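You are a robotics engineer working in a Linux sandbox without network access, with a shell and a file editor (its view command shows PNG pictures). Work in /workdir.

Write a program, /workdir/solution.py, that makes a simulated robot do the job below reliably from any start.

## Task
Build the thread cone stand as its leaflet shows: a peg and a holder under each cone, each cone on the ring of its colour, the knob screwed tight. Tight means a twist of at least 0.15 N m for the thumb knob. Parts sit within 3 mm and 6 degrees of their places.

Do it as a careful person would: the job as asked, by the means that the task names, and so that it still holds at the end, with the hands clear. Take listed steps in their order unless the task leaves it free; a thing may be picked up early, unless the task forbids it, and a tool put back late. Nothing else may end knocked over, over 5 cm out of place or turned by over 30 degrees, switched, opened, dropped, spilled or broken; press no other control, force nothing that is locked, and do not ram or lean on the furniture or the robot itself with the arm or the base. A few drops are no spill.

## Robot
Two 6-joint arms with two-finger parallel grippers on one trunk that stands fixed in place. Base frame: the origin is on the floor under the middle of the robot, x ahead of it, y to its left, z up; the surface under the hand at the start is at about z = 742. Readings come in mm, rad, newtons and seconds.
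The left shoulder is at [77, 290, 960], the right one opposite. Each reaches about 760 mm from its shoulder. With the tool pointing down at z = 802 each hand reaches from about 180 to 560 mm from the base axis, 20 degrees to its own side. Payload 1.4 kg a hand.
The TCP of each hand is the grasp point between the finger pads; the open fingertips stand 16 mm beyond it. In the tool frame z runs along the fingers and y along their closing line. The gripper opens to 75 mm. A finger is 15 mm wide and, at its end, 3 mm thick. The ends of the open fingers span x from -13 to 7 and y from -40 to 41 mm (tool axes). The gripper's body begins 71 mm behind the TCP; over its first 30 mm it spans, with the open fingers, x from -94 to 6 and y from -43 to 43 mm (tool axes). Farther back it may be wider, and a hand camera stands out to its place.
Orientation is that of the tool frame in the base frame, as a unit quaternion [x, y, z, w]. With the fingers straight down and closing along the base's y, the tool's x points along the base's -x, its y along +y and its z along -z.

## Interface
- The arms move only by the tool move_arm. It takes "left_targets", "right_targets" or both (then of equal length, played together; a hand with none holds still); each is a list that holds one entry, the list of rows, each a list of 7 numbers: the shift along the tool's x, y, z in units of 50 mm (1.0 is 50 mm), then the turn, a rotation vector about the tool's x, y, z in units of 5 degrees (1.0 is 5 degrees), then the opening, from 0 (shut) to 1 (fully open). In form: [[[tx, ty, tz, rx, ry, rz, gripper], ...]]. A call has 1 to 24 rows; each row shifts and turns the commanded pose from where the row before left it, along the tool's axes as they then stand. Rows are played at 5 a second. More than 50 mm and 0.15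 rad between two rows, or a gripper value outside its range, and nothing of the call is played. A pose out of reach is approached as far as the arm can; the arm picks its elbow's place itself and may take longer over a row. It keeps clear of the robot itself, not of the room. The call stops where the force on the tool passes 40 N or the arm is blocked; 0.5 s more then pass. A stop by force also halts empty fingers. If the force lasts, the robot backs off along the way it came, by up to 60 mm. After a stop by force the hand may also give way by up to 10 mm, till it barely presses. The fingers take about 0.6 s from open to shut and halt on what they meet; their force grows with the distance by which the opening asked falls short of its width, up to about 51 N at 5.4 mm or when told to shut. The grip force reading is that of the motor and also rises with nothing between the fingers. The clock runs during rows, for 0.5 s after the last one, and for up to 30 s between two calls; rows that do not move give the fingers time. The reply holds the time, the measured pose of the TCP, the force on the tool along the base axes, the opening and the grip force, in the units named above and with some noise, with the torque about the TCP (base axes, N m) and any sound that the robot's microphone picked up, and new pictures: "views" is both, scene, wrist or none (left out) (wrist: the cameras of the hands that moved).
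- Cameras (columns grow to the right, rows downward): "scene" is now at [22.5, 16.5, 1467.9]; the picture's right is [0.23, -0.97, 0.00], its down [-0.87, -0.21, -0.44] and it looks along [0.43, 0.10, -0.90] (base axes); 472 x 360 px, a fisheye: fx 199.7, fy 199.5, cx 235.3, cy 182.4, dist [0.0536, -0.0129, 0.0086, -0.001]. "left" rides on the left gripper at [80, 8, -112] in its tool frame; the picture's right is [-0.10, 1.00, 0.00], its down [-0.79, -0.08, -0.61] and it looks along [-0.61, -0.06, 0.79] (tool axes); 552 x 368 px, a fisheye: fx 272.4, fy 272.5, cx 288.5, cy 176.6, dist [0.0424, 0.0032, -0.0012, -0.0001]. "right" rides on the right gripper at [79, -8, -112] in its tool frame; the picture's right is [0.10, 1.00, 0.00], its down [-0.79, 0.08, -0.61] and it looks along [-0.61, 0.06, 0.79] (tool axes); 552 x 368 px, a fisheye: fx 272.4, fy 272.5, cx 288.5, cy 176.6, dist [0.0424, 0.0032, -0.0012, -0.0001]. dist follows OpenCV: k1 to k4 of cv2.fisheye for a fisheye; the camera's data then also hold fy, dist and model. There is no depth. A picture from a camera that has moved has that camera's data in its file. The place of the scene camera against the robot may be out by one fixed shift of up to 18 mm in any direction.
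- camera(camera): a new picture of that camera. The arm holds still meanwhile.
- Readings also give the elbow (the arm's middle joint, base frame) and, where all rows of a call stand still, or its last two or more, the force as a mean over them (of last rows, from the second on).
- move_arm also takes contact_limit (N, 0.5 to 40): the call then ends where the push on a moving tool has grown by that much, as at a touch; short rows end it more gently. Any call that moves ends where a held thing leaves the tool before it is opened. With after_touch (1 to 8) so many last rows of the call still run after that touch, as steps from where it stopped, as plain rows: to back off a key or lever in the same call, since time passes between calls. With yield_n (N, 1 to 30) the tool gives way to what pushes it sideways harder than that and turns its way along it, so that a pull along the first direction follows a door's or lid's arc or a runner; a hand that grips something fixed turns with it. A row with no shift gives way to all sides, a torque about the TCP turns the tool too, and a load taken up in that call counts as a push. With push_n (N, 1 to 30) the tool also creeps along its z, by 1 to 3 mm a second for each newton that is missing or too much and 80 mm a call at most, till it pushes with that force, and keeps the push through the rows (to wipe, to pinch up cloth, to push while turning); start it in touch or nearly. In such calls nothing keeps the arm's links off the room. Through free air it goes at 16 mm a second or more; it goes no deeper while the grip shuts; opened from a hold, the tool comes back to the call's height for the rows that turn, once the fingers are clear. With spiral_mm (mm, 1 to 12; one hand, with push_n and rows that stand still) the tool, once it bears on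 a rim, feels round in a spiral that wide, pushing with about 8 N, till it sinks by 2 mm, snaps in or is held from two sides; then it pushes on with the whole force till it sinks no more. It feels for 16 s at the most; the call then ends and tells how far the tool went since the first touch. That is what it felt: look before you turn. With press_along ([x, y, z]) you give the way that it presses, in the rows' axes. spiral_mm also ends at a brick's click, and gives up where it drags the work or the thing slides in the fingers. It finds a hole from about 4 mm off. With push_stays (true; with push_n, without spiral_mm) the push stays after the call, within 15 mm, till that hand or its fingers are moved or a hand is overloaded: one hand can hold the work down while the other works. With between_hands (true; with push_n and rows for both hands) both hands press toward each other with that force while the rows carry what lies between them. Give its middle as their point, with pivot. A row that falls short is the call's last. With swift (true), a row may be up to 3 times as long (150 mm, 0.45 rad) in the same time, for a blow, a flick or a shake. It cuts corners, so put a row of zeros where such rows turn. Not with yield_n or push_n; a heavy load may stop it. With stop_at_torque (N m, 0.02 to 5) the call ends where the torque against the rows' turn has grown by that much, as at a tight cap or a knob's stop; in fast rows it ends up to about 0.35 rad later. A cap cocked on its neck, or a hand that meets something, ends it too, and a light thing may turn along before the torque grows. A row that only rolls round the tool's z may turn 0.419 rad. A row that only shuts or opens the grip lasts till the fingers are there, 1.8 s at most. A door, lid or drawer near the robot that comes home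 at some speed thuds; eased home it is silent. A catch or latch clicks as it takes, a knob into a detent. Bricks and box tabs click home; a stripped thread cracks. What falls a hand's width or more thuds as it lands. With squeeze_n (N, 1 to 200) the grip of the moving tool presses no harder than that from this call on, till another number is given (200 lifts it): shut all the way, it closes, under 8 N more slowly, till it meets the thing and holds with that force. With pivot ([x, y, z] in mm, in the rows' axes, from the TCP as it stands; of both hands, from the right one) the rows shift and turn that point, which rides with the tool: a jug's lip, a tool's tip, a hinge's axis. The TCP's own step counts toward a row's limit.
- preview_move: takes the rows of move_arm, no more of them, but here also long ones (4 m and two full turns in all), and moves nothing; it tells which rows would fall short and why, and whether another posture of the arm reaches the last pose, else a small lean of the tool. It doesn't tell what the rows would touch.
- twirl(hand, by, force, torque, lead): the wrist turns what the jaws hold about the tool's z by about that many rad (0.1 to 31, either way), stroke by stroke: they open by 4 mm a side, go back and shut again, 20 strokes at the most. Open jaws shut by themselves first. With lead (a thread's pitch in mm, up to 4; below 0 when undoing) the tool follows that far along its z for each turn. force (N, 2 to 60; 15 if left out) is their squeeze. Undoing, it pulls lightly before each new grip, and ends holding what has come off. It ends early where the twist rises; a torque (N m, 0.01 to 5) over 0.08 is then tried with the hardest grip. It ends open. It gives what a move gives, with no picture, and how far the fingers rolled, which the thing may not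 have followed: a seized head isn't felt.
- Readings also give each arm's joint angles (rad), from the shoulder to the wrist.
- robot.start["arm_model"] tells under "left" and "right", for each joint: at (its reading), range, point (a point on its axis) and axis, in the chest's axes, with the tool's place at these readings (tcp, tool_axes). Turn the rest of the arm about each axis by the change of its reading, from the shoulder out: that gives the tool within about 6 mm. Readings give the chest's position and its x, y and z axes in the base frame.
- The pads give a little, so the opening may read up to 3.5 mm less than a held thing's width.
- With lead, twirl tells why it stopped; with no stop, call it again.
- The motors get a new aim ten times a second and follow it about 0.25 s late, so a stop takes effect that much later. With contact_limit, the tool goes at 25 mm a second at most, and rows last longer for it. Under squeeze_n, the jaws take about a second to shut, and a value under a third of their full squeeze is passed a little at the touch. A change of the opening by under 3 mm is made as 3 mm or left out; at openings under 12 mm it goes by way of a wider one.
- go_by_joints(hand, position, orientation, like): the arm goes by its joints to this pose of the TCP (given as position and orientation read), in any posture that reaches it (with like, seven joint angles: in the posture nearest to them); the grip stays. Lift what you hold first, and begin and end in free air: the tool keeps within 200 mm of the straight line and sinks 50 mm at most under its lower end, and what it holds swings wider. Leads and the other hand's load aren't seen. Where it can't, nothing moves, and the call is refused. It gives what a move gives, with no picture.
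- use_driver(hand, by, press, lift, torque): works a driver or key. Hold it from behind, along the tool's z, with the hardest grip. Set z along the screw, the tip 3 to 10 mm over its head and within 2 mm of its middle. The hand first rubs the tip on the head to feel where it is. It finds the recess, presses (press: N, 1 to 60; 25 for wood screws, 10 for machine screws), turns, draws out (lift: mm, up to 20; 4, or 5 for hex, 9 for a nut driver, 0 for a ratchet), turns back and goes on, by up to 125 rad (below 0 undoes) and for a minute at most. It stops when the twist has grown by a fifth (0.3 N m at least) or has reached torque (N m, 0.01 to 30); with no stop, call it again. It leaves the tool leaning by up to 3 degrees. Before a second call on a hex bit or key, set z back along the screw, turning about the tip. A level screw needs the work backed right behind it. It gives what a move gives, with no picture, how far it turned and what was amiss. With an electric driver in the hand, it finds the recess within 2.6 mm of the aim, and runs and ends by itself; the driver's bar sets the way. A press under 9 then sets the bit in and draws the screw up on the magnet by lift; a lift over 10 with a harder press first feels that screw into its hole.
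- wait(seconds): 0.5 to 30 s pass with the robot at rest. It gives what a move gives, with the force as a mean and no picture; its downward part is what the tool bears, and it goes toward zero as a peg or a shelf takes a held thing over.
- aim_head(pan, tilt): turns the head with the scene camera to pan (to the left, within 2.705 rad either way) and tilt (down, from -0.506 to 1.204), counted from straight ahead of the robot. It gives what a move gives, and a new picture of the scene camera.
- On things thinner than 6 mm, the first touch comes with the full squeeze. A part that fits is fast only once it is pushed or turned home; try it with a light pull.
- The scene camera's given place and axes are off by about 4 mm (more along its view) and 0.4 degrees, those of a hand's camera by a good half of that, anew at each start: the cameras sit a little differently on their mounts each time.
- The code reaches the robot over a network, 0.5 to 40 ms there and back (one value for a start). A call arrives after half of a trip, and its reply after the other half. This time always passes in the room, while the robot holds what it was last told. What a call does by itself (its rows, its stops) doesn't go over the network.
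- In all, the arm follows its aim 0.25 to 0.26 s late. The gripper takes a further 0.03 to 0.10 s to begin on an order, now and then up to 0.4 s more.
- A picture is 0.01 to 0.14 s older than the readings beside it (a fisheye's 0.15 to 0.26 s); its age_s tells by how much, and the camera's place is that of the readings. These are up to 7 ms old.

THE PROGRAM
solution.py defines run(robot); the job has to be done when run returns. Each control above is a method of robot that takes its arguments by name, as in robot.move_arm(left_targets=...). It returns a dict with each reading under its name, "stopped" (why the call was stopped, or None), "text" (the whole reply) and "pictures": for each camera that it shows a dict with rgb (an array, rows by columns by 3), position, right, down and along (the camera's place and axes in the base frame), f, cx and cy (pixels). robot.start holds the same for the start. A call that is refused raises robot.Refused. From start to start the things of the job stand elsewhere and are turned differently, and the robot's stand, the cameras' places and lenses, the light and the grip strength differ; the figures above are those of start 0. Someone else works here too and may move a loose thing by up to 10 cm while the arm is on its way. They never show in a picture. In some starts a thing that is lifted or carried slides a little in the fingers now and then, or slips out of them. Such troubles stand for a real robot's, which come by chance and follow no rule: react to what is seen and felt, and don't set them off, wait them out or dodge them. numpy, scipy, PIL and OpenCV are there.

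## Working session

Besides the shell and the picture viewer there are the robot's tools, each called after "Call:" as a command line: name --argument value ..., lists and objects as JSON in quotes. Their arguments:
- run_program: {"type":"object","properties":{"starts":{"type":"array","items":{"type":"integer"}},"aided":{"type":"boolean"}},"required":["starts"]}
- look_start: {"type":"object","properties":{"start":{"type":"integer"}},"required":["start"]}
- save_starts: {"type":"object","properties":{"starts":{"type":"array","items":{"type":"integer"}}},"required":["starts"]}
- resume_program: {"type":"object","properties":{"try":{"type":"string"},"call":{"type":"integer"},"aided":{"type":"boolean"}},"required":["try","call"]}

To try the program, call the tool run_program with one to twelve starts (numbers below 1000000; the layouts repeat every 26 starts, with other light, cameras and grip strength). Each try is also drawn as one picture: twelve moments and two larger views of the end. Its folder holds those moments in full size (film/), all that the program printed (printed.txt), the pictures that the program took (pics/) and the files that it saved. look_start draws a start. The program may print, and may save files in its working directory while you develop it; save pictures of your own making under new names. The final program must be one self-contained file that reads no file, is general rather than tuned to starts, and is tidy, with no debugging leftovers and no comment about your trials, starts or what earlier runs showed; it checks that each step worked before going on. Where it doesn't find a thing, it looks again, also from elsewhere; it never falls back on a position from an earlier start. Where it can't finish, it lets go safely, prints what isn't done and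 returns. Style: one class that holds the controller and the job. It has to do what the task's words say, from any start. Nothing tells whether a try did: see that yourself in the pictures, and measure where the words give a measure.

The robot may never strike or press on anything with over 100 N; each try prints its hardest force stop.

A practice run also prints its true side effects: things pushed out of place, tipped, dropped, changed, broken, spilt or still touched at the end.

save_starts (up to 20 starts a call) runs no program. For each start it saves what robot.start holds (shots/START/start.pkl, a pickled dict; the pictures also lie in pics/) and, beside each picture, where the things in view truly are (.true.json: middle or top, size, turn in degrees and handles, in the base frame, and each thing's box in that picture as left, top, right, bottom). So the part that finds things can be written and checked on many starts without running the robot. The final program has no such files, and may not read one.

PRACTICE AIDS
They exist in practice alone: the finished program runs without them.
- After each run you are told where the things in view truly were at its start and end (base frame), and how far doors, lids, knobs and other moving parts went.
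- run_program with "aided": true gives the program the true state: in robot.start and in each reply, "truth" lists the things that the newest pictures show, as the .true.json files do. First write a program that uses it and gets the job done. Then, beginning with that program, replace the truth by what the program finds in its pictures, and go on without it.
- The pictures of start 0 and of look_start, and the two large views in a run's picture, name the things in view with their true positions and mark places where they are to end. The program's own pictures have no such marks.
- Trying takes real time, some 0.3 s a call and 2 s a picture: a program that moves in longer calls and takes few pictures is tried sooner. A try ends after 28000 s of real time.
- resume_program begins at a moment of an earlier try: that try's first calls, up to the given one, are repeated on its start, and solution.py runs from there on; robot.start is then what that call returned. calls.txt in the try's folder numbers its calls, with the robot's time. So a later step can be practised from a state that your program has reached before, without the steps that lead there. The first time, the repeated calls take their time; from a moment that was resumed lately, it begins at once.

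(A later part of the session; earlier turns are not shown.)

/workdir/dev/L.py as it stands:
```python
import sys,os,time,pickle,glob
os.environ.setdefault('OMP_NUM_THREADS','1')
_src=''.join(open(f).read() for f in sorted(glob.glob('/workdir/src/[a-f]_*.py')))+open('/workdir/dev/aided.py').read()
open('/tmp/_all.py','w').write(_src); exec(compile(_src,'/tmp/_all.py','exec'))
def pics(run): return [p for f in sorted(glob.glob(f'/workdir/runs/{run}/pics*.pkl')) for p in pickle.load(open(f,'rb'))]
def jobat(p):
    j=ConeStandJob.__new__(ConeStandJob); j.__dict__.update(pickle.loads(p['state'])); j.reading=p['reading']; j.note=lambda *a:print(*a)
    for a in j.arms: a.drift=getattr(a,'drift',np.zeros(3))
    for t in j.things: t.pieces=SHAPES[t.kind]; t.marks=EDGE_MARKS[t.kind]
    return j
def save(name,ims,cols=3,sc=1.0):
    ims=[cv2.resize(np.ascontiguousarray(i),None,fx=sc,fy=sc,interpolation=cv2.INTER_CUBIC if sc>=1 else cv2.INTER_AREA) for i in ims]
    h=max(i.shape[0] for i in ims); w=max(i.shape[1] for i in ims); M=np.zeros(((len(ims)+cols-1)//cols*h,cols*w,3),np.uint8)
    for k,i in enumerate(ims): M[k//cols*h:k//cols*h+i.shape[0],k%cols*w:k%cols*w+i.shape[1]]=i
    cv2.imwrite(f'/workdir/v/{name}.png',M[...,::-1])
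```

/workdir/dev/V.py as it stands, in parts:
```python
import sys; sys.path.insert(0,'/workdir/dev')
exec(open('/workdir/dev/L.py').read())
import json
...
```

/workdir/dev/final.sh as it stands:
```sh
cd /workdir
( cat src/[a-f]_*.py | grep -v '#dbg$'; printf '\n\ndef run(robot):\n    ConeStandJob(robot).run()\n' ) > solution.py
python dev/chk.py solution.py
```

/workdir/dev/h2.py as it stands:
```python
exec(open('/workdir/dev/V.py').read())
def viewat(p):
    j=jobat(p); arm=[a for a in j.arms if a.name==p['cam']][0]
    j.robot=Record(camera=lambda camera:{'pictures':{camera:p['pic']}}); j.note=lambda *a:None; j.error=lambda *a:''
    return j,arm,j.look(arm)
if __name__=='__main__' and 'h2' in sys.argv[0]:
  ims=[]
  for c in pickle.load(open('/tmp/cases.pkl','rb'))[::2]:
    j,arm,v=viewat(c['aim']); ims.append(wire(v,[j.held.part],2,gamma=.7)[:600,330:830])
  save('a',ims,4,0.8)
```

Call:
run_program --starts '[169,160,162,172]' --aided true

```text
start 169: the program ran to its end; ended at 1010 s after 477 calls; force stops 0; side effects: none; picture: runs/044_start169/film.png
truly, at the start (base frame, mm): cone stand base middle [379.0, 25.0, 762.0], turned -167.0 degrees; spool peg middle [458.0, 524.0, 803.0], turned -81.0 degrees; cone holder middle [298.0, 300.0, 763.0], turned 5.0 degrees; red thread cone middle [555.0, 104.0, 806.0], turned 145.0 degrees; spool peg middle [466.0, 475.0, 803.0], turned -81.0 degrees; cone holder middle [396.0, 234.0, 763.0], turned -124.0 degrees; yellow thread cone middle [696.0, -178.0, 806.0], turned -168.0 degrees; spool peg middle [474.0, 425.0, 803.0], turned -81.0 degrees; cone holder middle [557.0, 266.0, 763.0], turned 11.0 degrees; green thread cone middle [537.0, -127.0, 806.0], turned 104.0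 degrees; spool peg middle [482.0, 376.0, 803.0], turned -81.0 degrees; cone holder middle [254.0, 459.0, 763.0], turned 40.0 degrees; blue thread cone middle [616.0, -68.0, 806.0], turned -82.0 degrees; square mast middle [490.0, 327.0, 861.0], turned -81.0 degrees; thread guide cross middle [380.0, -184.0, 758.0], turned -164.0 degrees; thumb knob middle [349.0, 372.0, 759.0], turned 50.0 degrees
truly, at the end (base frame, mm): cone stand base middle [379.0, 25.0, 762.0], turned -167.0 degrees; cone holder middle [298.0, 300.0, 763.0], turned 5.0 degrees; spool peg middle [466.0, 475.0, 803.0], turned -81.0 degrees; cone holder middle [396.0, 234.0, 763.0], turned -124.0 degrees; yellow thread cone middle [314.0, 62.0, 832.0], turned 14.0 degrees; spool peg middle [474.0, 425.0, 803.0], turned -81.0 degrees; cone holder middle [557.0, 286.0, 763.0], turned 19.0 degrees; green thread cone middle [336.0, -41.0, 832.0], turned 29.0 degrees; spool peg middle [482.0, 376.0, 803.0], turned -81.0 degrees; square mast middle [379.0, 25.0, 863.0], turned -167.0 degrees; thread guide cross middle [378.0, -185.0, 758.0], turned -165.0 degrees; thumb knob middle [349.0, 372.0, 759.0], turned 50.0 degrees
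Looking again, because dropped.
Looking again, because the left arm was stopped: stopped in row 7 (left hand): the held thing left the tool; the commanded pose is now the measured one.
Looking again, because dropped.
Looking again, because dropped.
Looking again, because dropped.
Looking again, because the left arm was stopped: stopped in row 11 (left hand): the held thing left the tool; the commanded pose is now the measured one.
Looking again, because no cone is to be seen.
Looking again, because no cone is to be seen.
The stand is built.

start 160: the program ran to its end; ended at 1118 s after 572 calls; force stops 1, the hardest at 43 N; side effects: none; picture: runs/044_start160/film.png
truly, at the start (base frame, mm): cone stand base middle [431.0, -35.0, 751.0], turned -83.0 degrees; spool peg middle [406.0, 361.0, 791.0], turned -83.0 degrees; cone holder middle [273.0, 8.0, 752.0], turned 70.0 degrees; red thread cone middle [592.0, -293.0, 795.0], turned 48.0 degrees; spool peg middle [412.0, 312.0, 791.0], turned -83.0 degrees; cone holder middle [306.0, 270.0, 752.0], turned -72.0 degrees; yellow thread cone middle [495.0, -231.0, 795.0], turned -76.0 degrees; spool peg middle [418.0, 262.0, 791.0], turned -83.0 degrees; cone holder middle [561.0, 437.0, 752.0], turned 136.0 degrees; green thread cone middle [370.0, -379.0, 795.0], turned 49.0 degrees; spool peg middle [424.0, 212.0, 791.0], turned -83.0 degrees; cone holder middle [350.0, 144.0, 752.0], turned -15.0 degrees; blue thread cone middle [614.0, -187.0, 795.0], turned -96.0 degrees; square mast middle [430.0, 163.0, 850.0], turned -83.0 degrees; thread guide cross middle [361.0, -247.0, 747.0], turned 81.0 degrees; thumb knob middle [538.0, 221.0, 747.0], turned -160.0 degrees
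truly, at the end (base frame, mm): cone stand base middle [433.0, -34.0, 751.0], turned -82.0 degrees; spool peg middle [406.0, 361.0, 791.0], turned -83.0 degrees; cone holder middle [273.0, 8.0, 752.0], turned 70.0 degrees; red thread cone middle [374.0, 9.0, 821.0], turned 52.0 degrees; spool peg middle [412.0, 312.0, 791.0], turned -83.0 degrees; cone holder middle [306.0, 270.0, 752.0], turned -72.0 degrees; yellow thread cone middle [385.0, -92.0, 821.0], turned 175.0 degrees; spool peg middle [418.0, 262.0, 791.0], turned -83.0 degrees; cone holder middle [561.0, 437.0, 752.0], turned 136.0 degrees; green thread cone middle [490.0, -78.0, 821.0], turned -10.0 degrees; spool peg middle [424.0, 212.0, 791.0], turned -83.0 degrees; cone holder middle [350.0, 144.0, 752.0], turned -15.0 degrees; square mast middle [433.0, -34.0, 852.0], turned -172.0 degrees; thread guide cross middle [349.0, -255.0, 747.0], turned 79.0 degrees; thumb knob middle [538.0, 221.0, 747.0], turned -160.0 degrees
Looking again, because dropped.
Looking again, because dropped.
Looking again, because dropped.
Looking again, because dropped.
Looking again, because the right arm was stopped: stopped in row 6 (right hand): the held thing left the tool; the commanded pose is now the measured one.
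Looking again, because the fingers were held up on their way to the yellow cone.
Looking again, because the right arm was stopped: stopped in row 2 (right hand): the force on the tool passed its limit at 43 N (the readings are from after the stop); the commanded pose is now the measured one.
The stand is built.

start 162: the program ran to its end; ended at 823 s after 423 calls; force stops 0; side effects: none; picture: runs/044_start162/film.png
truly, at the start (base frame, mm): cone stand base middle [418.0, -70.0, 756.0], turned 160.0 degrees; spool peg middle [533.0, 296.0, 796.0], turned -98.0 degrees; cone holder middle [573.0, 369.0, 757.0], turned 64.0 degrees; red thread cone middle [351.0, -485.0, 800.0], turned -34.0 degrees; spool peg middle [526.0, 246.0, 796.0], turned -98.0 degrees; cone holder middle [335.0, 185.0, 757.0], turned 132.0 degrees; yellow thread cone middle [520.0, -457.0, 800.0], turned 102.0 degrees; spool peg middle [520.0, 196.0, 796.0], turned -98.0 degrees; cone holder middle [612.0, 138.0, 757.0], turned 21.0 degrees; green thread cone middle [411.0, -368.0, 800.0], turned 178.0 degrees; spool peg middle [513.0, 147.0, 796.0], turned -98.0 degrees; cone holder middle [662.0, 258.0, 757.0], turned 132.0 degrees; blue thread cone middle [527.0, -309.0, 800.0], turned -86.0 degrees; square mast middle [506.0, 97.0, 855.0], turned -98.0 degrees; thread guide cross middle [299.0, -297.0, 752.0], turned 8.0 degrees; thumb knob middle [430.0, 184.0, 752.0], turned 94.0 degrees
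truly, at the end (base frame, mm): cone stand base middle [418.0, -70.0, 756.0], turned 160.0 degrees; spool peg middle [533.0, 296.0, 796.0], turned -98.0 degrees; cone holder middle [573.0, 369.0, 757.0], turned 64.0 degrees; red thread cone middle [482.0, -41.0, 826.0], turned -140.0 degrees; spool peg middle [526.0, 246.0, 796.0], turned -98.0 degrees; cone holder middle [335.0, 185.0, 757.0], turned 132.0 degrees; yellow thread cone middle [384.0, -4.0, 826.0], turned 29.0 degrees; green thread cone middle [347.0, -106.0, 826.0], turned -147.0 degrees; cone holder middle [662.0, 258.0, 757.0], turned 132.0 degrees; blue thread cone middle [445.0, -141.0, 826.0], turned -2.0 degrees; square mast middle [418.0, -70.0, 857.0], turned -110.0 degrees; thread guide cross middle [299.0, -298.0, 752.0], turned 7.0 degrees; thumb knob middle [430.0, 184.0, 752.0], turned 94.0 degrees
Looking again, because dropped.
Looking again, because dropped.
Looking again, because dropped.
Looking again, because dropped.
Looking again, because the right arm was stopped: stopped in row 7 (right hand): the held thing left the tool; the commanded pose is now the measured one.
The stand is built.

start 172: the program ran to its end; ended at 767 s after 384 calls; force stops 0; side effects: cs holder0 on the floor; picture: runs/044_start172/film.png
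truly, at the start (base frame, mm): cone stand base middle [447.0, 59.0, 745.0], turned -82.0 degrees; spool peg middle [486.0, 421.0, 785.0], turned -83.0 degrees; cone holder middle [293.0, 22.0, 746.0], turned 62.0 degrees; red thread cone middle [581.0, -252.0, 789.0], turned 11.0 degrees; spool peg middle [493.0, 372.0, 785.0], turned -83.0 degrees; cone holder middle [428.0, 223.0, 746.0], turned 61.0 degrees; yellow thread cone middle [312.0, -103.0, 789.0], turned 133.0 degrees; spool peg middle [499.0, 322.0, 785.0], turned -83.0 degrees; cone holder middle [258.0, 333.0, 746.0], turned 88.0 degrees; green thread cone middle [704.0, -228.0, 789.0], turned 108.0 degrees; spool peg middle [505.0, 273.0, 785.0], turned -83.0 degrees; cone holder middle [312.0, 250.0, 746.0], turned -72.0 degrees; blue thread cone middle [589.0, -85.0, 789.0], turned -31.0 degrees; square mast middle [512.0, 223.0, 844.0], turned -83.0 degrees; thread guide cross middle [447.0, -297.0, 741.0], turned -164.0 degrees; thumb knob middle [560.0, 436.0, 741.0], turned -115.0 degrees
truly, at the end (base frame, mm): cone stand base middle [448.0, 59.0, 745.0], turned -82.0 degrees; red thread cone middle [384.0, 105.0, 815.0], turned -28.0 degrees; cone holder middle [428.0, 223.0, 746.0], turned 61.0 degrees; yellow thread cone middle [403.0, -1.0, 815.0], turned 91.0 degrees; spool peg middle [499.0, 322.0, 785.0], turned -83.0 degrees; green thread cone middle [509.0, 15.0, 815.0], turned -143.0 degrees; spool peg middle [505.0, 273.0, 785.0], turned -83.0 degrees; blue thread cone middle [490.0, 120.0, 815.0], turned -98.0 degrees; square mast middle [447.0, 58.0, 846.0], turned -82.0 degrees; thread guide cross middle [447.0, -299.0, 741.0], turned -164.0 degrees
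Looking again, because dropped.
Looking again, because dropped.
Looking again, because dropped.
Looking again, because dropped.
The stand is built.
```

```bash
cd /workdir; sh dev/final.sh; python dev/o.py '044*' | sed 's/ R:[a-z][a-z][0-9]\b//g; s/\[[0-9]* injected drop\] //g' | cut -c1-1000; cat > dev/r9.py <<'E'
exec(open('/workdir/dev/L.py').read())
run=os.path.basename(glob.glob('/workdir/runs/'+sys.argv[1].replace('_','_start'))[0]); last={}
for p in pics(run):
    for t in p['truth']:
        if any(k in t['name'] for k in sys.argv[2:]):
            if t['name'] not in last or np.abs(np.subtract(t['centre'],last[t['name']])).max()>5: print(p['n'],t['name'][:5],np.int32(t['centre']),t['tilt'],end='; ')
            last[t['name']]=t['centre']
print()
E
python dev/r9.py 044_169 red blue; awk '$1>330' runs/044_start160/notes.txt | grep -B9 'TROUBLE the right arm was stopped: stopped in row 2' | sed 's/  */ /g' | cut -c1-170
```

```text
160 54:maL30 81:grR-10 [93 dropped] 117:yeR35 [128 dropped] 153:reR35 [164 dropped] 190:RELAY-blu 208:blL50 [221 dropped] 246:RELAY-gre 263:RELAY-gre 282:grR-10 [292 the right arm was stopped: stopped in row 6 (right hand): th] 317:grR-10 340:RELAY-blu 357:RELAY-blu 375:blL50~ 404:RELAY-yel [412 the fingers were held up on their way to the yellow cone] 433:RELAY-yel~ 451:RELAY-yel [458 the right arm was stopped: stopped in row 2 (right hand): th] 479:RELAY-yel 501:yeR35 526:RELAY-red 544:reR10 END:cone[51,-56,83]t0 END:cone[-59,49,83]t0
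162 54:maL30~ 80:reR20 [91 dropped] 116:blR10 [127 dropped] 152:yeR10 [164 dropped] 188:grR35 [199 dropped] 224:grR35(V-4/0 s0.84) 247:RELAY-red 264:RELAY-red 283:reR20 304:RELAY-blu 321:blR10 342:RELAY-yel 358:yeR10 [366 the right arm was stopped: stopped in row 7 (right hand): th] 397:yeR10 END:cone[-50,-49,83]t0 END:cone[55,-50,83]t0 END:cone[54,58,83]t0 END:cone[-50,57,83]t0
169 53:maL20 75:blR50 [86 dropped] 112:reL35 [118 the left arm was stopped: stopped in row 7 (left hand): the ] 149:reL35 [160 dropped] 185:grR35 [195 dropped] 221:yeR65 [233 dropped] 259:RELAY-blu~ 277:RELAY-blu [288 the left arm was stopped: stopped in row 11 (left hand): the](V-9/-59 s0.03) R:cone:MISSING 312:RELAY-red 331:reL35 353:RELAY-gre 372:grR35 394:RELAY-yel 411:yeR10 [432 no cone is to be seen](V-11/-59 s0.02) R:cone:MISSING [453 no cone is to be seen] END:cone[55,-51,83]t0 END:cone[57,55,83]t0
172 54:maL20 81:grR60 [95 dropped] 120:blL60 [130 dropped] 155:blL60 178:yeL10 [191 dropped] R:ho31 215:reR45 [225 dropped] R:ho32 250:RELAY-gre 270:grR50 293:RELAY-yel 312:yeR65 338:RELAY-red 356:reL35(V-3/0 s0.87) END:cone[-54,-57,83]t0 END:cone[-55,50,83]t0
3 red t [555 104 806] 0; 3 blue  [616 -68 806] 0; 83 blue  [610 -71 824] 2; 92 blue  [ 628 -178  773] 96; 126 red t [580  97 806] 0; 157 red t [576 100 828] 2; 166 red t [530 193 773] 96; 239 blue  [ 556 -193  773] 96; 268 blue  [ 553 -194  800] 96; 275 blue  [552 -30 773] 96; 287 blue  [545 -28 793] 95; 293 blue  [ 967 -263  773] 96; 322 red t [524 195 799] 95; 329 red t [552 117 806] 0; 338 red t [546 120 828] 2; 340 red t [419  89 930] 1; 351 red t [418  88 832] 0; 
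 436 887.0 inspect [1.7 6.6 1.5] 0.84 0.86 err [ 2.1 4.1 -5.8] tilt 96.0/91
 441 893.9 gripped [-0.9 -2.8 1.7] 44.00 16.40
 443 895.8 SLID [17.3 21.6 46.4]
 443 895.8 hold [ 8.4 -0. -1.4] [ 0.1 4.7 -0. ] 0.78 0.53 err [ 0.8 3.9 -5.8] tilt 95.3/88 -> [ 2.1 2.9 -0.5] tilt 90.8/88 gap 44.00
 446 904.1 set down [-1. 1.1 1.1] rot [-0.4 -0.1 0.2] F [-0.4, 0.7, 11.0] T [-0.1, 0.27, -0.01]
 451 908.6 MARK
 451 908.6 RELAY yellow cone right [276.6 -47.1 772. ] [ 565. -385. 742.] 17.42 85 0.00
 453 913.5 inspect [15.3 -0.7 0.1] 0.88 0.79 err [-0.6 0.8 -0.4] tilt 96.0/96
 458 920.4 TEXT ['stopped in row 2 (right hand): the force on the tool passed its limit at 43 N (the readings are from after the stop); the commanded pose is now the meas
 458 920.4 TROUBLE the right arm was stopped: stopped in row 2 (right hand): the force on the tool passed its limit at 43 N (the readings are from after the stop); the co
```

```bash
cd /workdir && cp solution.py /tmp/sol_before.py && sh dev/final.sh && cmp solution.py /tmp/sol_before.py && wc solution.py && python -c "import ast;ast.parse(open('solution.py').read())" && grep -n -i -E "truth|debug|open\(|imwrite|pickle" solution.py; tail -30 solution.py; ls
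```

```text
  1851  12255 100372 solution.py
                self.line(arm, above)
        elif self.held and self.held.part.seat is not None:
            self.let_go()
        elif self.held and self.held.part.kind not in keep:
            self.set_down(self.held.source, self.held.source)

    def build(self):
        """Go through the steps. After a mishap, see anew where everything is and go on from there."""
        self.get_bearings()
        for _ in range(MOST_MISHAPS):
            try:
                self.free_hand(keep=RODS)
                self.survey()
                while self.undone():
                    self.next_step()
                return
            except (RuntimeError, self.robot.Refused) as trouble:
                print(f"Looking again, because {trouble}.")

    def run(self):
        for stage in (self.build, self.free_hand, self.park):
            try:
                stage()
            except (RuntimeError, self.robot.Refused) as trouble:
                print(f"Stopped, because {trouble}.")
        print("Not in place: " + ", ".join(map(name, self.undone())) if self.undone() else "The stand is built.")


def run(robot):
    ConeStandJob(robot).run()
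dev
pics
runs
shots
solution.py
src
start0
v
```

Call:
run_program --starts '[214,215,216,217,218,219]'

```text
start 214: the program ran to its end; ended at 1142 s after 637 calls; force stops 0; side effects: none; picture: runs/045_start214/film.png
truly, at the start (base frame, mm): cone stand base middle [418.0, -70.0, 756.0], turned 160.0 degrees; spool peg middle [533.0, 296.0, 796.0], turned -98.0 degrees; cone holder middle [573.0, 369.0, 757.0], turned 64.0 degrees; red thread cone middle [351.0, -485.0, 800.0], turned -34.0 degrees; spool peg middle [526.0, 246.0, 796.0], turned -98.0 degrees; cone holder middle [335.0, 185.0, 757.0], turned 132.0 degrees; yellow thread cone middle [520.0, -457.0, 800.0], turned 102.0 degrees; spool peg middle [520.0, 196.0, 796.0], turned -98.0 degrees; cone holder middle [612.0, 138.0, 757.0], turned 21.0 degrees; green thread cone middle [411.0, -368.0, 800.0], turned 178.0 degrees; spool peg middle [513.0, 147.0, 796.0], turned -98.0 degrees; cone holder middle [662.0, 258.0, 757.0], turned 132.0 degrees; blue thread cone middle [527.0, -309.0, 800.0], turned -86.0 degrees; square mast middle [506.0, 97.0, 855.0], turned -98.0 degrees; thread guide cross middle [299.0, -297.0, 752.0], turned 8.0 degrees; thumb knob middle [430.0, 184.0, 752.0], turned 94.0 degrees
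truly, at the end (base frame, mm): cone stand base middle [417.0, -70.0, 756.0], turned 160.0 degrees; red thread cone middle [482.0, -38.0, 826.0], turned 51.0 degrees; yellow thread cone middle [384.0, -3.0, 826.0], turned -166.0 degrees; green thread cone middle [350.0, -101.0, 826.0], turned -140.0 degrees; blue thread cone middle [447.0, -137.0, 826.0], turned -107.0 degrees; square mast middle [417.0, -70.0, 857.0], turned -111.0 degrees; thread guide cross middle [417.0, -70.0, 945.0], turned 158.0 degrees; thumb knob middle [417.0, -70.0, 963.0], turned 73.0 degrees
The stand is built.

start 215: the program ran to its end; ended at 1112 s after 617 calls; force stops 0; side effects: none; picture: runs/045_start215/film.png
truly, at the start (base frame, mm): cone stand base middle [357.0, -13.0, 758.0], turned -78.0 degrees; spool peg middle [358.0, 346.0, 799.0], turned -78.0 degrees; cone holder middle [556.0, 20.0, 759.0], turned -102.0 degrees; red thread cone middle [442.0, -281.0, 802.0], turned 133.0 degrees; spool peg middle [369.0, 297.0, 799.0], turned -78.0 degrees; cone holder middle [483.0, 187.0, 759.0], turned -46.0 degrees; yellow thread cone middle [538.0, -368.0, 802.0], turned 4.0 degrees; spool peg middle [379.0, 248.0, 799.0], turned -78.0 degrees; cone holder middle [215.0, 298.0, 759.0], turned 138.0 degrees; green thread cone middle [335.0, -373.0, 802.0], turned -89.0 degrees; spool peg middle [390.0, 199.0, 799.0], turned -78.0 degrees; cone holder middle [498.0, 298.0, 759.0], turned 154.0 degrees; blue thread cone middle [556.0, -147.0, 802.0], turned -160.0 degrees; square mast middle [401.0, 151.0, 857.0], turned -78.0 degrees; thread guide cross middle [297.0, -218.0, 754.0], turned 101.0 degrees; thumb knob middle [189.0, 41.0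, 755.0], turned -12.0 degrees
truly, at the end (base frame, mm): cone stand base middle [357.0, -13.0, 758.0], turned -78.0 degrees; spool peg middle [396.0, 49.0, 801.0], turned 172.0 degrees; cone holder middle [316.0, -75.0, 785.0], turned -118.0 degrees; red thread cone middle [293.0, 28.0, 828.0], turned -124.0 degrees; spool peg middle [316.0, -74.0, 801.0], turned -124.0 degrees; cone holder middle [294.0, 27.0, 785.0], turned -85.0 degrees; yellow thread cone middle [315.0, -75.0, 828.0], turned 75.0 degrees; spool peg middle [418.0, -52.0, 801.0], turned -48.0 degrees; cone holder middle [418.0, -53.0, 785.0], turned -128.0 degrees; green thread cone middle [417.0, -54.0, 828.0], turned -64.0 degrees; spool peg middle [294.0, 27.0, 801.0], turned -63.0 degrees; cone holder middle [396.0, 48.0, 785.0], turned 175.0 degrees; blue thread cone middle [396.0, 47.0, 828.0], turned -145.0 degrees; square mast middle [357.0, -13.0, 859.0], turned -168.0 degrees; thread guide cross middle [357.0, -13.0, 947.0], turned 9.0 degrees; thumb knob middle [357.0, -13.0, 966.0], turned -54.0 degrees
The stand is built.

start 216: the program ran to its end; ended at 1100 s after 592 calls; force stops 0; side effects: none; picture: runs/045_start216/film.png
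truly, at the start (base frame, mm): cone stand base middle [389.0, -79.0, 745.0], turned -90.0 degrees; spool peg middle [604.0, 298.0, 786.0], turned -104.0 degrees; cone holder middle [577.0, -82.0, 746.0], turned 102.0 degrees; red thread cone middle [528.0, -456.0, 789.0], turned -31.0 degrees; spool peg middle [591.0, 250.0, 786.0], turned -104.0 degrees; cone holder middle [354.0, 287.0, 746.0], turned -70.0 degrees; yellow thread cone middle [573.0, -269.0, 789.0], turned -101.0 degrees; spool peg middle [579.0, 202.0, 786.0], turned -104.0 degrees; cone holder middle [588.0, -188.0, 746.0], turned -52.0 degrees; green thread cone middle [411.0, -309.0, 789.0], turned 6.0 degrees; spool peg middle [567.0, 153.0, 786.0], turned -104.0 degrees; cone holder middle [229.0, -96.0, 746.0], turned 9.0 degrees; blue thread cone middle [646.0, -355.0, 789.0], turned 84.0 degrees; square mast middle [554.0, 105.0, 844.0], turned -104.0 degrees; thread guide cross middle [277.0, -309.0, 741.0], turned -20.0 degrees; thumb knob middle [367.0, 383.0, 742.0], turned -39.0 degrees
truly, at the end (base frame, mm): cone stand base middle [389.0, -78.0, 745.0], turned -90.0 degrees; red thread cone middle [336.0, -27.0, 815.0], turned 73.0 degrees; yellow thread cone middle [335.0, -130.0, 815.0], turned -64.0 degrees; green thread cone middle [439.0, -132.0, 815.0], turned 9.0 degrees; blue thread cone middle [439.0, -28.0, 815.0], turned 94.0 degrees; square mast middle [389.0, -79.0, 846.0], turned -180.0 degrees; thread guide cross middle [389.0, -78.0, 934.0], turned -90.0 degrees; thumb knob middle [389.0, -79.0, 953.0], turned -67.0 degrees
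The stand is built.

start 217: the program ran to its end; ended at 1142 s after 632 calls; force stops 0; side effects: none; picture: runs/045_start217/film.png
truly, at the start (base frame, mm): cone stand base middle [401.0, -171.0, 755.0], turned -16.0 degrees; spool peg middle [645.0, 143.0, 796.0], turned -114.0 degrees; cone holder middle [433.0, 181.0, 756.0], turned 31.0 degrees; red thread cone middle [384.0, -531.0, 799.0], turned -113.0 degrees; spool peg middle [624.0, 97.0, 796.0], turned -114.0 degrees; cone holder middle [440.0, 280.0, 756.0], turned 32.0 degrees; yellow thread cone middle [549.0, -293.0, 799.0], turned 75.0 degrees; spool peg middle [604.0, 52.0, 796.0], turned -114.0 degrees; cone holder middle [432.0, 21.0, 756.0], turned -147.0 degrees; green thread cone middle [521.0, -452.0, 799.0], turned 164.0 degrees; spool peg middle [583.0, 6.0, 796.0], turned -114.0 degrees; cone holder middle [532.0, 338.0, 756.0], turned 101.0 degrees; blue thread cone middle [600.0, -185.0, 799.0], turned 42.0 degrees; square mast middle [563.0, -39.0, 854.0], turned -114.0 degrees; thread guide cross middle [274.0, -429.0, 751.0], turned -175.0 degrees; thumb knob middle [392.0, 117.0, 752.0], turned -112.0 degrees
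truly, at the end (base frame, mm): cone stand base middle [400.0, -171.0, 755.0], turned -16.0 degrees; spool peg middle [335.0, -206.0, 798.0], turned -163.0 degrees; cone holder middle [435.0, -235.0, 782.0], turned 63.0 degrees; red thread cone middle [334.0, -207.0, 825.0], turned -47.0 degrees; cone holder middle [464.0, -134.0, 782.0], turned -56.0 degrees; yellow thread cone middle [435.0, -233.0, 825.0], turned 123.0 degrees; spool peg middle [464.0, -134.0, 798.0], turned -130.0 degrees; cone holder middle [335.0, -206.0, 782.0], turned -142.0 degrees; green thread cone middle [463.0, -135.0, 825.0], turned 174.0 degrees; spool peg middle [364.0, -106.0, 798.0], turned -92.0 degrees; cone holder middle [364.0, -106.0, 782.0], turned 28.0 degrees; blue thread cone middle [362.0, -105.0, 825.0], turned -62.0 degrees; square mast middle [400.0, -170.0, 856.0], turned -106.0 degrees; thread guide cross middle [400.0, -170.0, 944.0], turned -106.0 degrees; thumb knob middle [400.0, -170.0, 963.0], turned -86.0 degrees
The stand is built.

start 218: the program ran to its end; ended at 3444 s after 2067 calls; force stops 0; side effects: none; picture: runs/045_start218/film.png
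truly, at the start (base frame, mm): cone stand base middle [466.0, -17.0, 753.0], turned -169.0 degrees; spool peg middle [507.0, 349.0, 794.0], turned -87.0 degrees; cone holder middle [257.0, 163.0, 754.0], turned -98.0 degrees; red thread cone middle [462.0, -278.0, 797.0], turned 165.0 degrees; spool peg middle [510.0, 299.0, 794.0], turned -87.0 degrees; cone holder middle [399.0, 144.0, 754.0], turned 41.0 degrees; yellow thread cone middle [476.0, -368.0, 797.0], turned -157.0 degrees; spool peg middle [513.0, 249.0, 794.0], turned -87.0 degrees; cone holder middle [281.0, -72.0, 754.0], turned -27.0 degrees; green thread cone middle [270.0, -163.0, 797.0], turned 167.0 degrees; spool peg middle [516.0, 199.0, 794.0], turned -87.0 degrees; cone holder middle [561.0, 453.0, 754.0], turned -121.0 degrees; blue thread cone middle [567.0, -194.0, 797.0], turned 52.0 degrees; square mast middle [518.0, 149.0, 852.0], turned -87.0 degrees; thread guide cross middle [323.0, -297.0, 749.0], turned 16.0 degrees; thumb knob middle [639.0, 277.0, 750.0], turned -75.0 degrees
truly, at the end (base frame, mm): cone stand base middle [466.0, -16.0, 753.0], turned -169.0 degrees; red thread cone middle [508.0, 46.0, 823.0], turned 123.0 degrees; yellow thread cone middle [403.0, 25.0, 823.0], turned -174.0 degrees; green thread cone middle [423.0, -77.0, 823.0], turned 151.0 degrees; blue thread cone middle [526.0, -59.0, 823.0], turned -168.0 degrees; square mast middle [466.0, -16.0, 854.0], turned -169.0 degrees; thread guide cross middle [466.0, -16.0, 942.0], turned 101.0 degrees; thumb knob middle [631.0, -212.0, 750.0], turned 119.0 degrees
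Looking again, because the fingers missed the knob.
Looking again, because the knob did not go in.
Looking again, because the knob did not go in.
Looking again, because the knob did not go in.
Looking again, because the knob did not go in.
Looking again, because the knob did not go in.
Looking again, because the knob did not go in.
Looking again, because the knob did not go in.
Looking again, because the knob did not go in.
Looking again, because the knob did not go in.
Not in place: knob

start 219: the program ran to its end; ended at 1131 s after 610 calls; force stops 0; side effects: none; picture: runs/045_start219/film.png
truly, at the start (base frame, mm): cone stand base middle [361.0, 4.0, 753.0], turned -100.0 degrees; spool peg middle [479.0, 349.0, 793.0], turned -93.0 degrees; cone holder middle [199.0, -25.0, 754.0], turned -135.0 degrees; red thread cone middle [414.0, -310.0, 797.0], turned -95.0 degrees; spool peg middle [477.0, 299.0, 793.0], turned -93.0 degrees; cone holder middle [378.0, 456.0, 754.0], turned 133.0 degrees; yellow thread cone middle [419.0, -182.0, 797.0], turned -81.0 degrees; spool peg middle [475.0, 249.0, 793.0], turned -93.0 degrees; cone holder middle [508.0, -90.0, 754.0], turned -33.0 degrees; green thread cone middle [326.0, -207.0, 797.0], turned -96.0 degrees; spool peg middle [473.0, 199.0, 793.0], turned -93.0 degrees; cone holder middle [253.0, 391.0, 754.0], turned -140.0 degrees; blue thread cone middle [516.0, -307.0, 797.0], turned -15.0 degrees; square mast middle [470.0, 149.0, 852.0], turned -93.0 degrees; thread guide cross middle [205.0, -199.0, 749.0], turned -7.0 degrees; thumb knob middle [388.0, 278.0, 749.0], turned 45.0 degrees
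truly, at the end (base frame, mm): cone stand base middle [360.0, 4.0, 753.0], turned -100.0 degrees; red thread cone middle [317.0, 66.0, 823.0], turned -22.0 degrees; spool peg middle [300.0, -39.0, 795.0], turned -144.0 degrees; yellow thread cone middle [299.0, -39.0, 823.0], turned -57.0 degrees; green thread cone middle [402.0, -56.0, 823.0], turned -126.0 degrees; blue thread cone middle [421.0, 46.0, 823.0], turned 51.0 degrees; square mast middle [360.0, 4.0, 854.0], turned -101.0 degrees; thread guide cross middle [361.0, 4.0, 942.0], turned 168.0 degrees; thumb knob middle [360.0, 4.0, 960.0], turned 56.0 degrees
The stand is built.
```

```bash
cd /workdir && ls runs/045_start218 && ls runs/045_start218/pics | wc -l && cat runs/045_start218/printed.txt && cat dev/c.sh && cat dev/p3.py && cat dev/o.py
```

```text
calls.txt
film
film.png
pics
printed.txt
solution.py
608
Looking again, because the fingers missed the knob.
Looking again, because the knob did not go in.
Looking again, because the knob did not go in.
Looking again, because the knob did not go in.
Looking again, because the knob did not go in.
Looking again, because the knob did not go in.
Looking again, because the knob did not go in.
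Looking again, because the knob did not go in.
Looking again, because the knob did not go in.
Looking again, because the knob did not go in.
Not in place: knob
# usage: c.sh run from to [width] [keep rot?] (compact trace)
R='s/ rot \[[^]]*\]//'; [ -n "$5" ] && R='s/zzz//'
sed 's/\[ */[/g; s/  */ /g; s/ \]/]/g' /workdir/runs/$1/notes.txt | grep -v 'SEARCH\|MARK' | awk -v a=$2 -v b=$3 '$1>=a && $1<=b {if($3=="base"||$3=="====="||$3=="NO")printf "\n%s",$1; $1="";$2=""; print}' | sed 's/ T \[[^]]*\]$//; s/,//g; s/\.0\b//g; s/\. / /g; s/\.\]/]/g' | sed "$R" | sed '/drag\|hover\|upright/s/ F \[.*//' | cut -c1-${4:-130} | awk 'NF==0{printf "\n";next}{printf "%s;",$0}' | sed 's/  */ /g'; echo
exec(open('/workdir/dev/h2.py').read())
ims=[]
for a in sys.argv[1:]:
  run,ns=a.split(':'); run=os.path.basename(glob.glob('/workdir/runs/'+run.replace('_','_start'))[0])
  for p in pics(run):
    if p['n'] in eval(ns+','):
      j,arm,v=viewat(p); im=wire(v,j.known(),1,gamma=.7); cv2.putText(im,f"{run[9:]} {p['n']}",(3,14),0,.5,(255,255,0)); ims.append(im)
save('a',ims,2)
# outline of runs: one token per step, with what is unusual
import sys,re,glob
for f in sorted(glob.glob(f'/workdir/runs/{sys.argv[1]}/notes.txt')):
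    o=[]
    for l in open(f):
        w=l.split()
        if len(w)<3: continue
        if w[2]=='=====':
            m=re.match(r'(FINISH )?(\w+)( cone)? (\w+) (\S+) (\S+)',' '.join(w[3:])); o.append(f" {w[0]}:{'F' if m[1] else ''}{m[2][:2]}{m[4][0].upper()}{float(m[5]):.0f}"+(f'(sc{float(m[6]):.0f})' if float(m[6])<10 else ''))
        elif w[2]=='RELAY': o.append(f' {w[0]}:RELAY-{w[3][:3]}')
        elif w[2]=='MISSED': o.append('!')
        elif w[2]=='SLID': o.append('~')
        elif w[2]=='TROUBLE': o.append(f" [{w[0]} {' '.join(w[3:])[:60]}]")
        elif w[2]=='VERIFY':
            m=re.search(r'\[([^]]*)\] (\S+) \S+ true \[([^]]*)\] tilt (\d+)',l)
            if m:
                z=float(m[1].split()[2]); t=[float(x) for x in m[3].split()]
                if abs(z-t[2])>2.5 or float(m[2])<.55: o.append(f'(V{z:.0f}/{t[2]:.0f} s{m[2]})')
        elif w[2]=='inspect':
            m=re.search(r'\[([^]]*)\] (\S+) (\S+)',l)
            if float(m[2])<.55: o.append(f'(I{m[2]})')
        elif w[2]=='REPORT': o+=[' R:'+x for x in w[3:] if 'MISS' in x or re.search(r'\d\d|[89]',x)]
        elif w[2]=='calibrated' and (int(w[3])<7 or float(w[4])>1.2): o.append(f' cal{w[3]}/{w[4]}')
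        elif 'Traceback' in l or 'Error' in l: o.append(l)
        elif w[2]=='END':
            for k,v,t in re.findall(r'(\w+)\[([^]]*)\]t(\d+)',l):
                x,y,z=map(int,v.split(',')); r=52 if k in('peg','hold','cone') else 0; e=((abs(x)-r)**2+(abs(y)-r)**2+(z-dict(peg=55.5,hold=40,cone=83,mast=114,cros=202,knob=220.5)[k])**2)**.5
                if e>2.3 or int(t)>2: o.append(f' END:{k}[{v}]t{t}')
    print(f.split('/')[-2][9:]+''.join(o))
```

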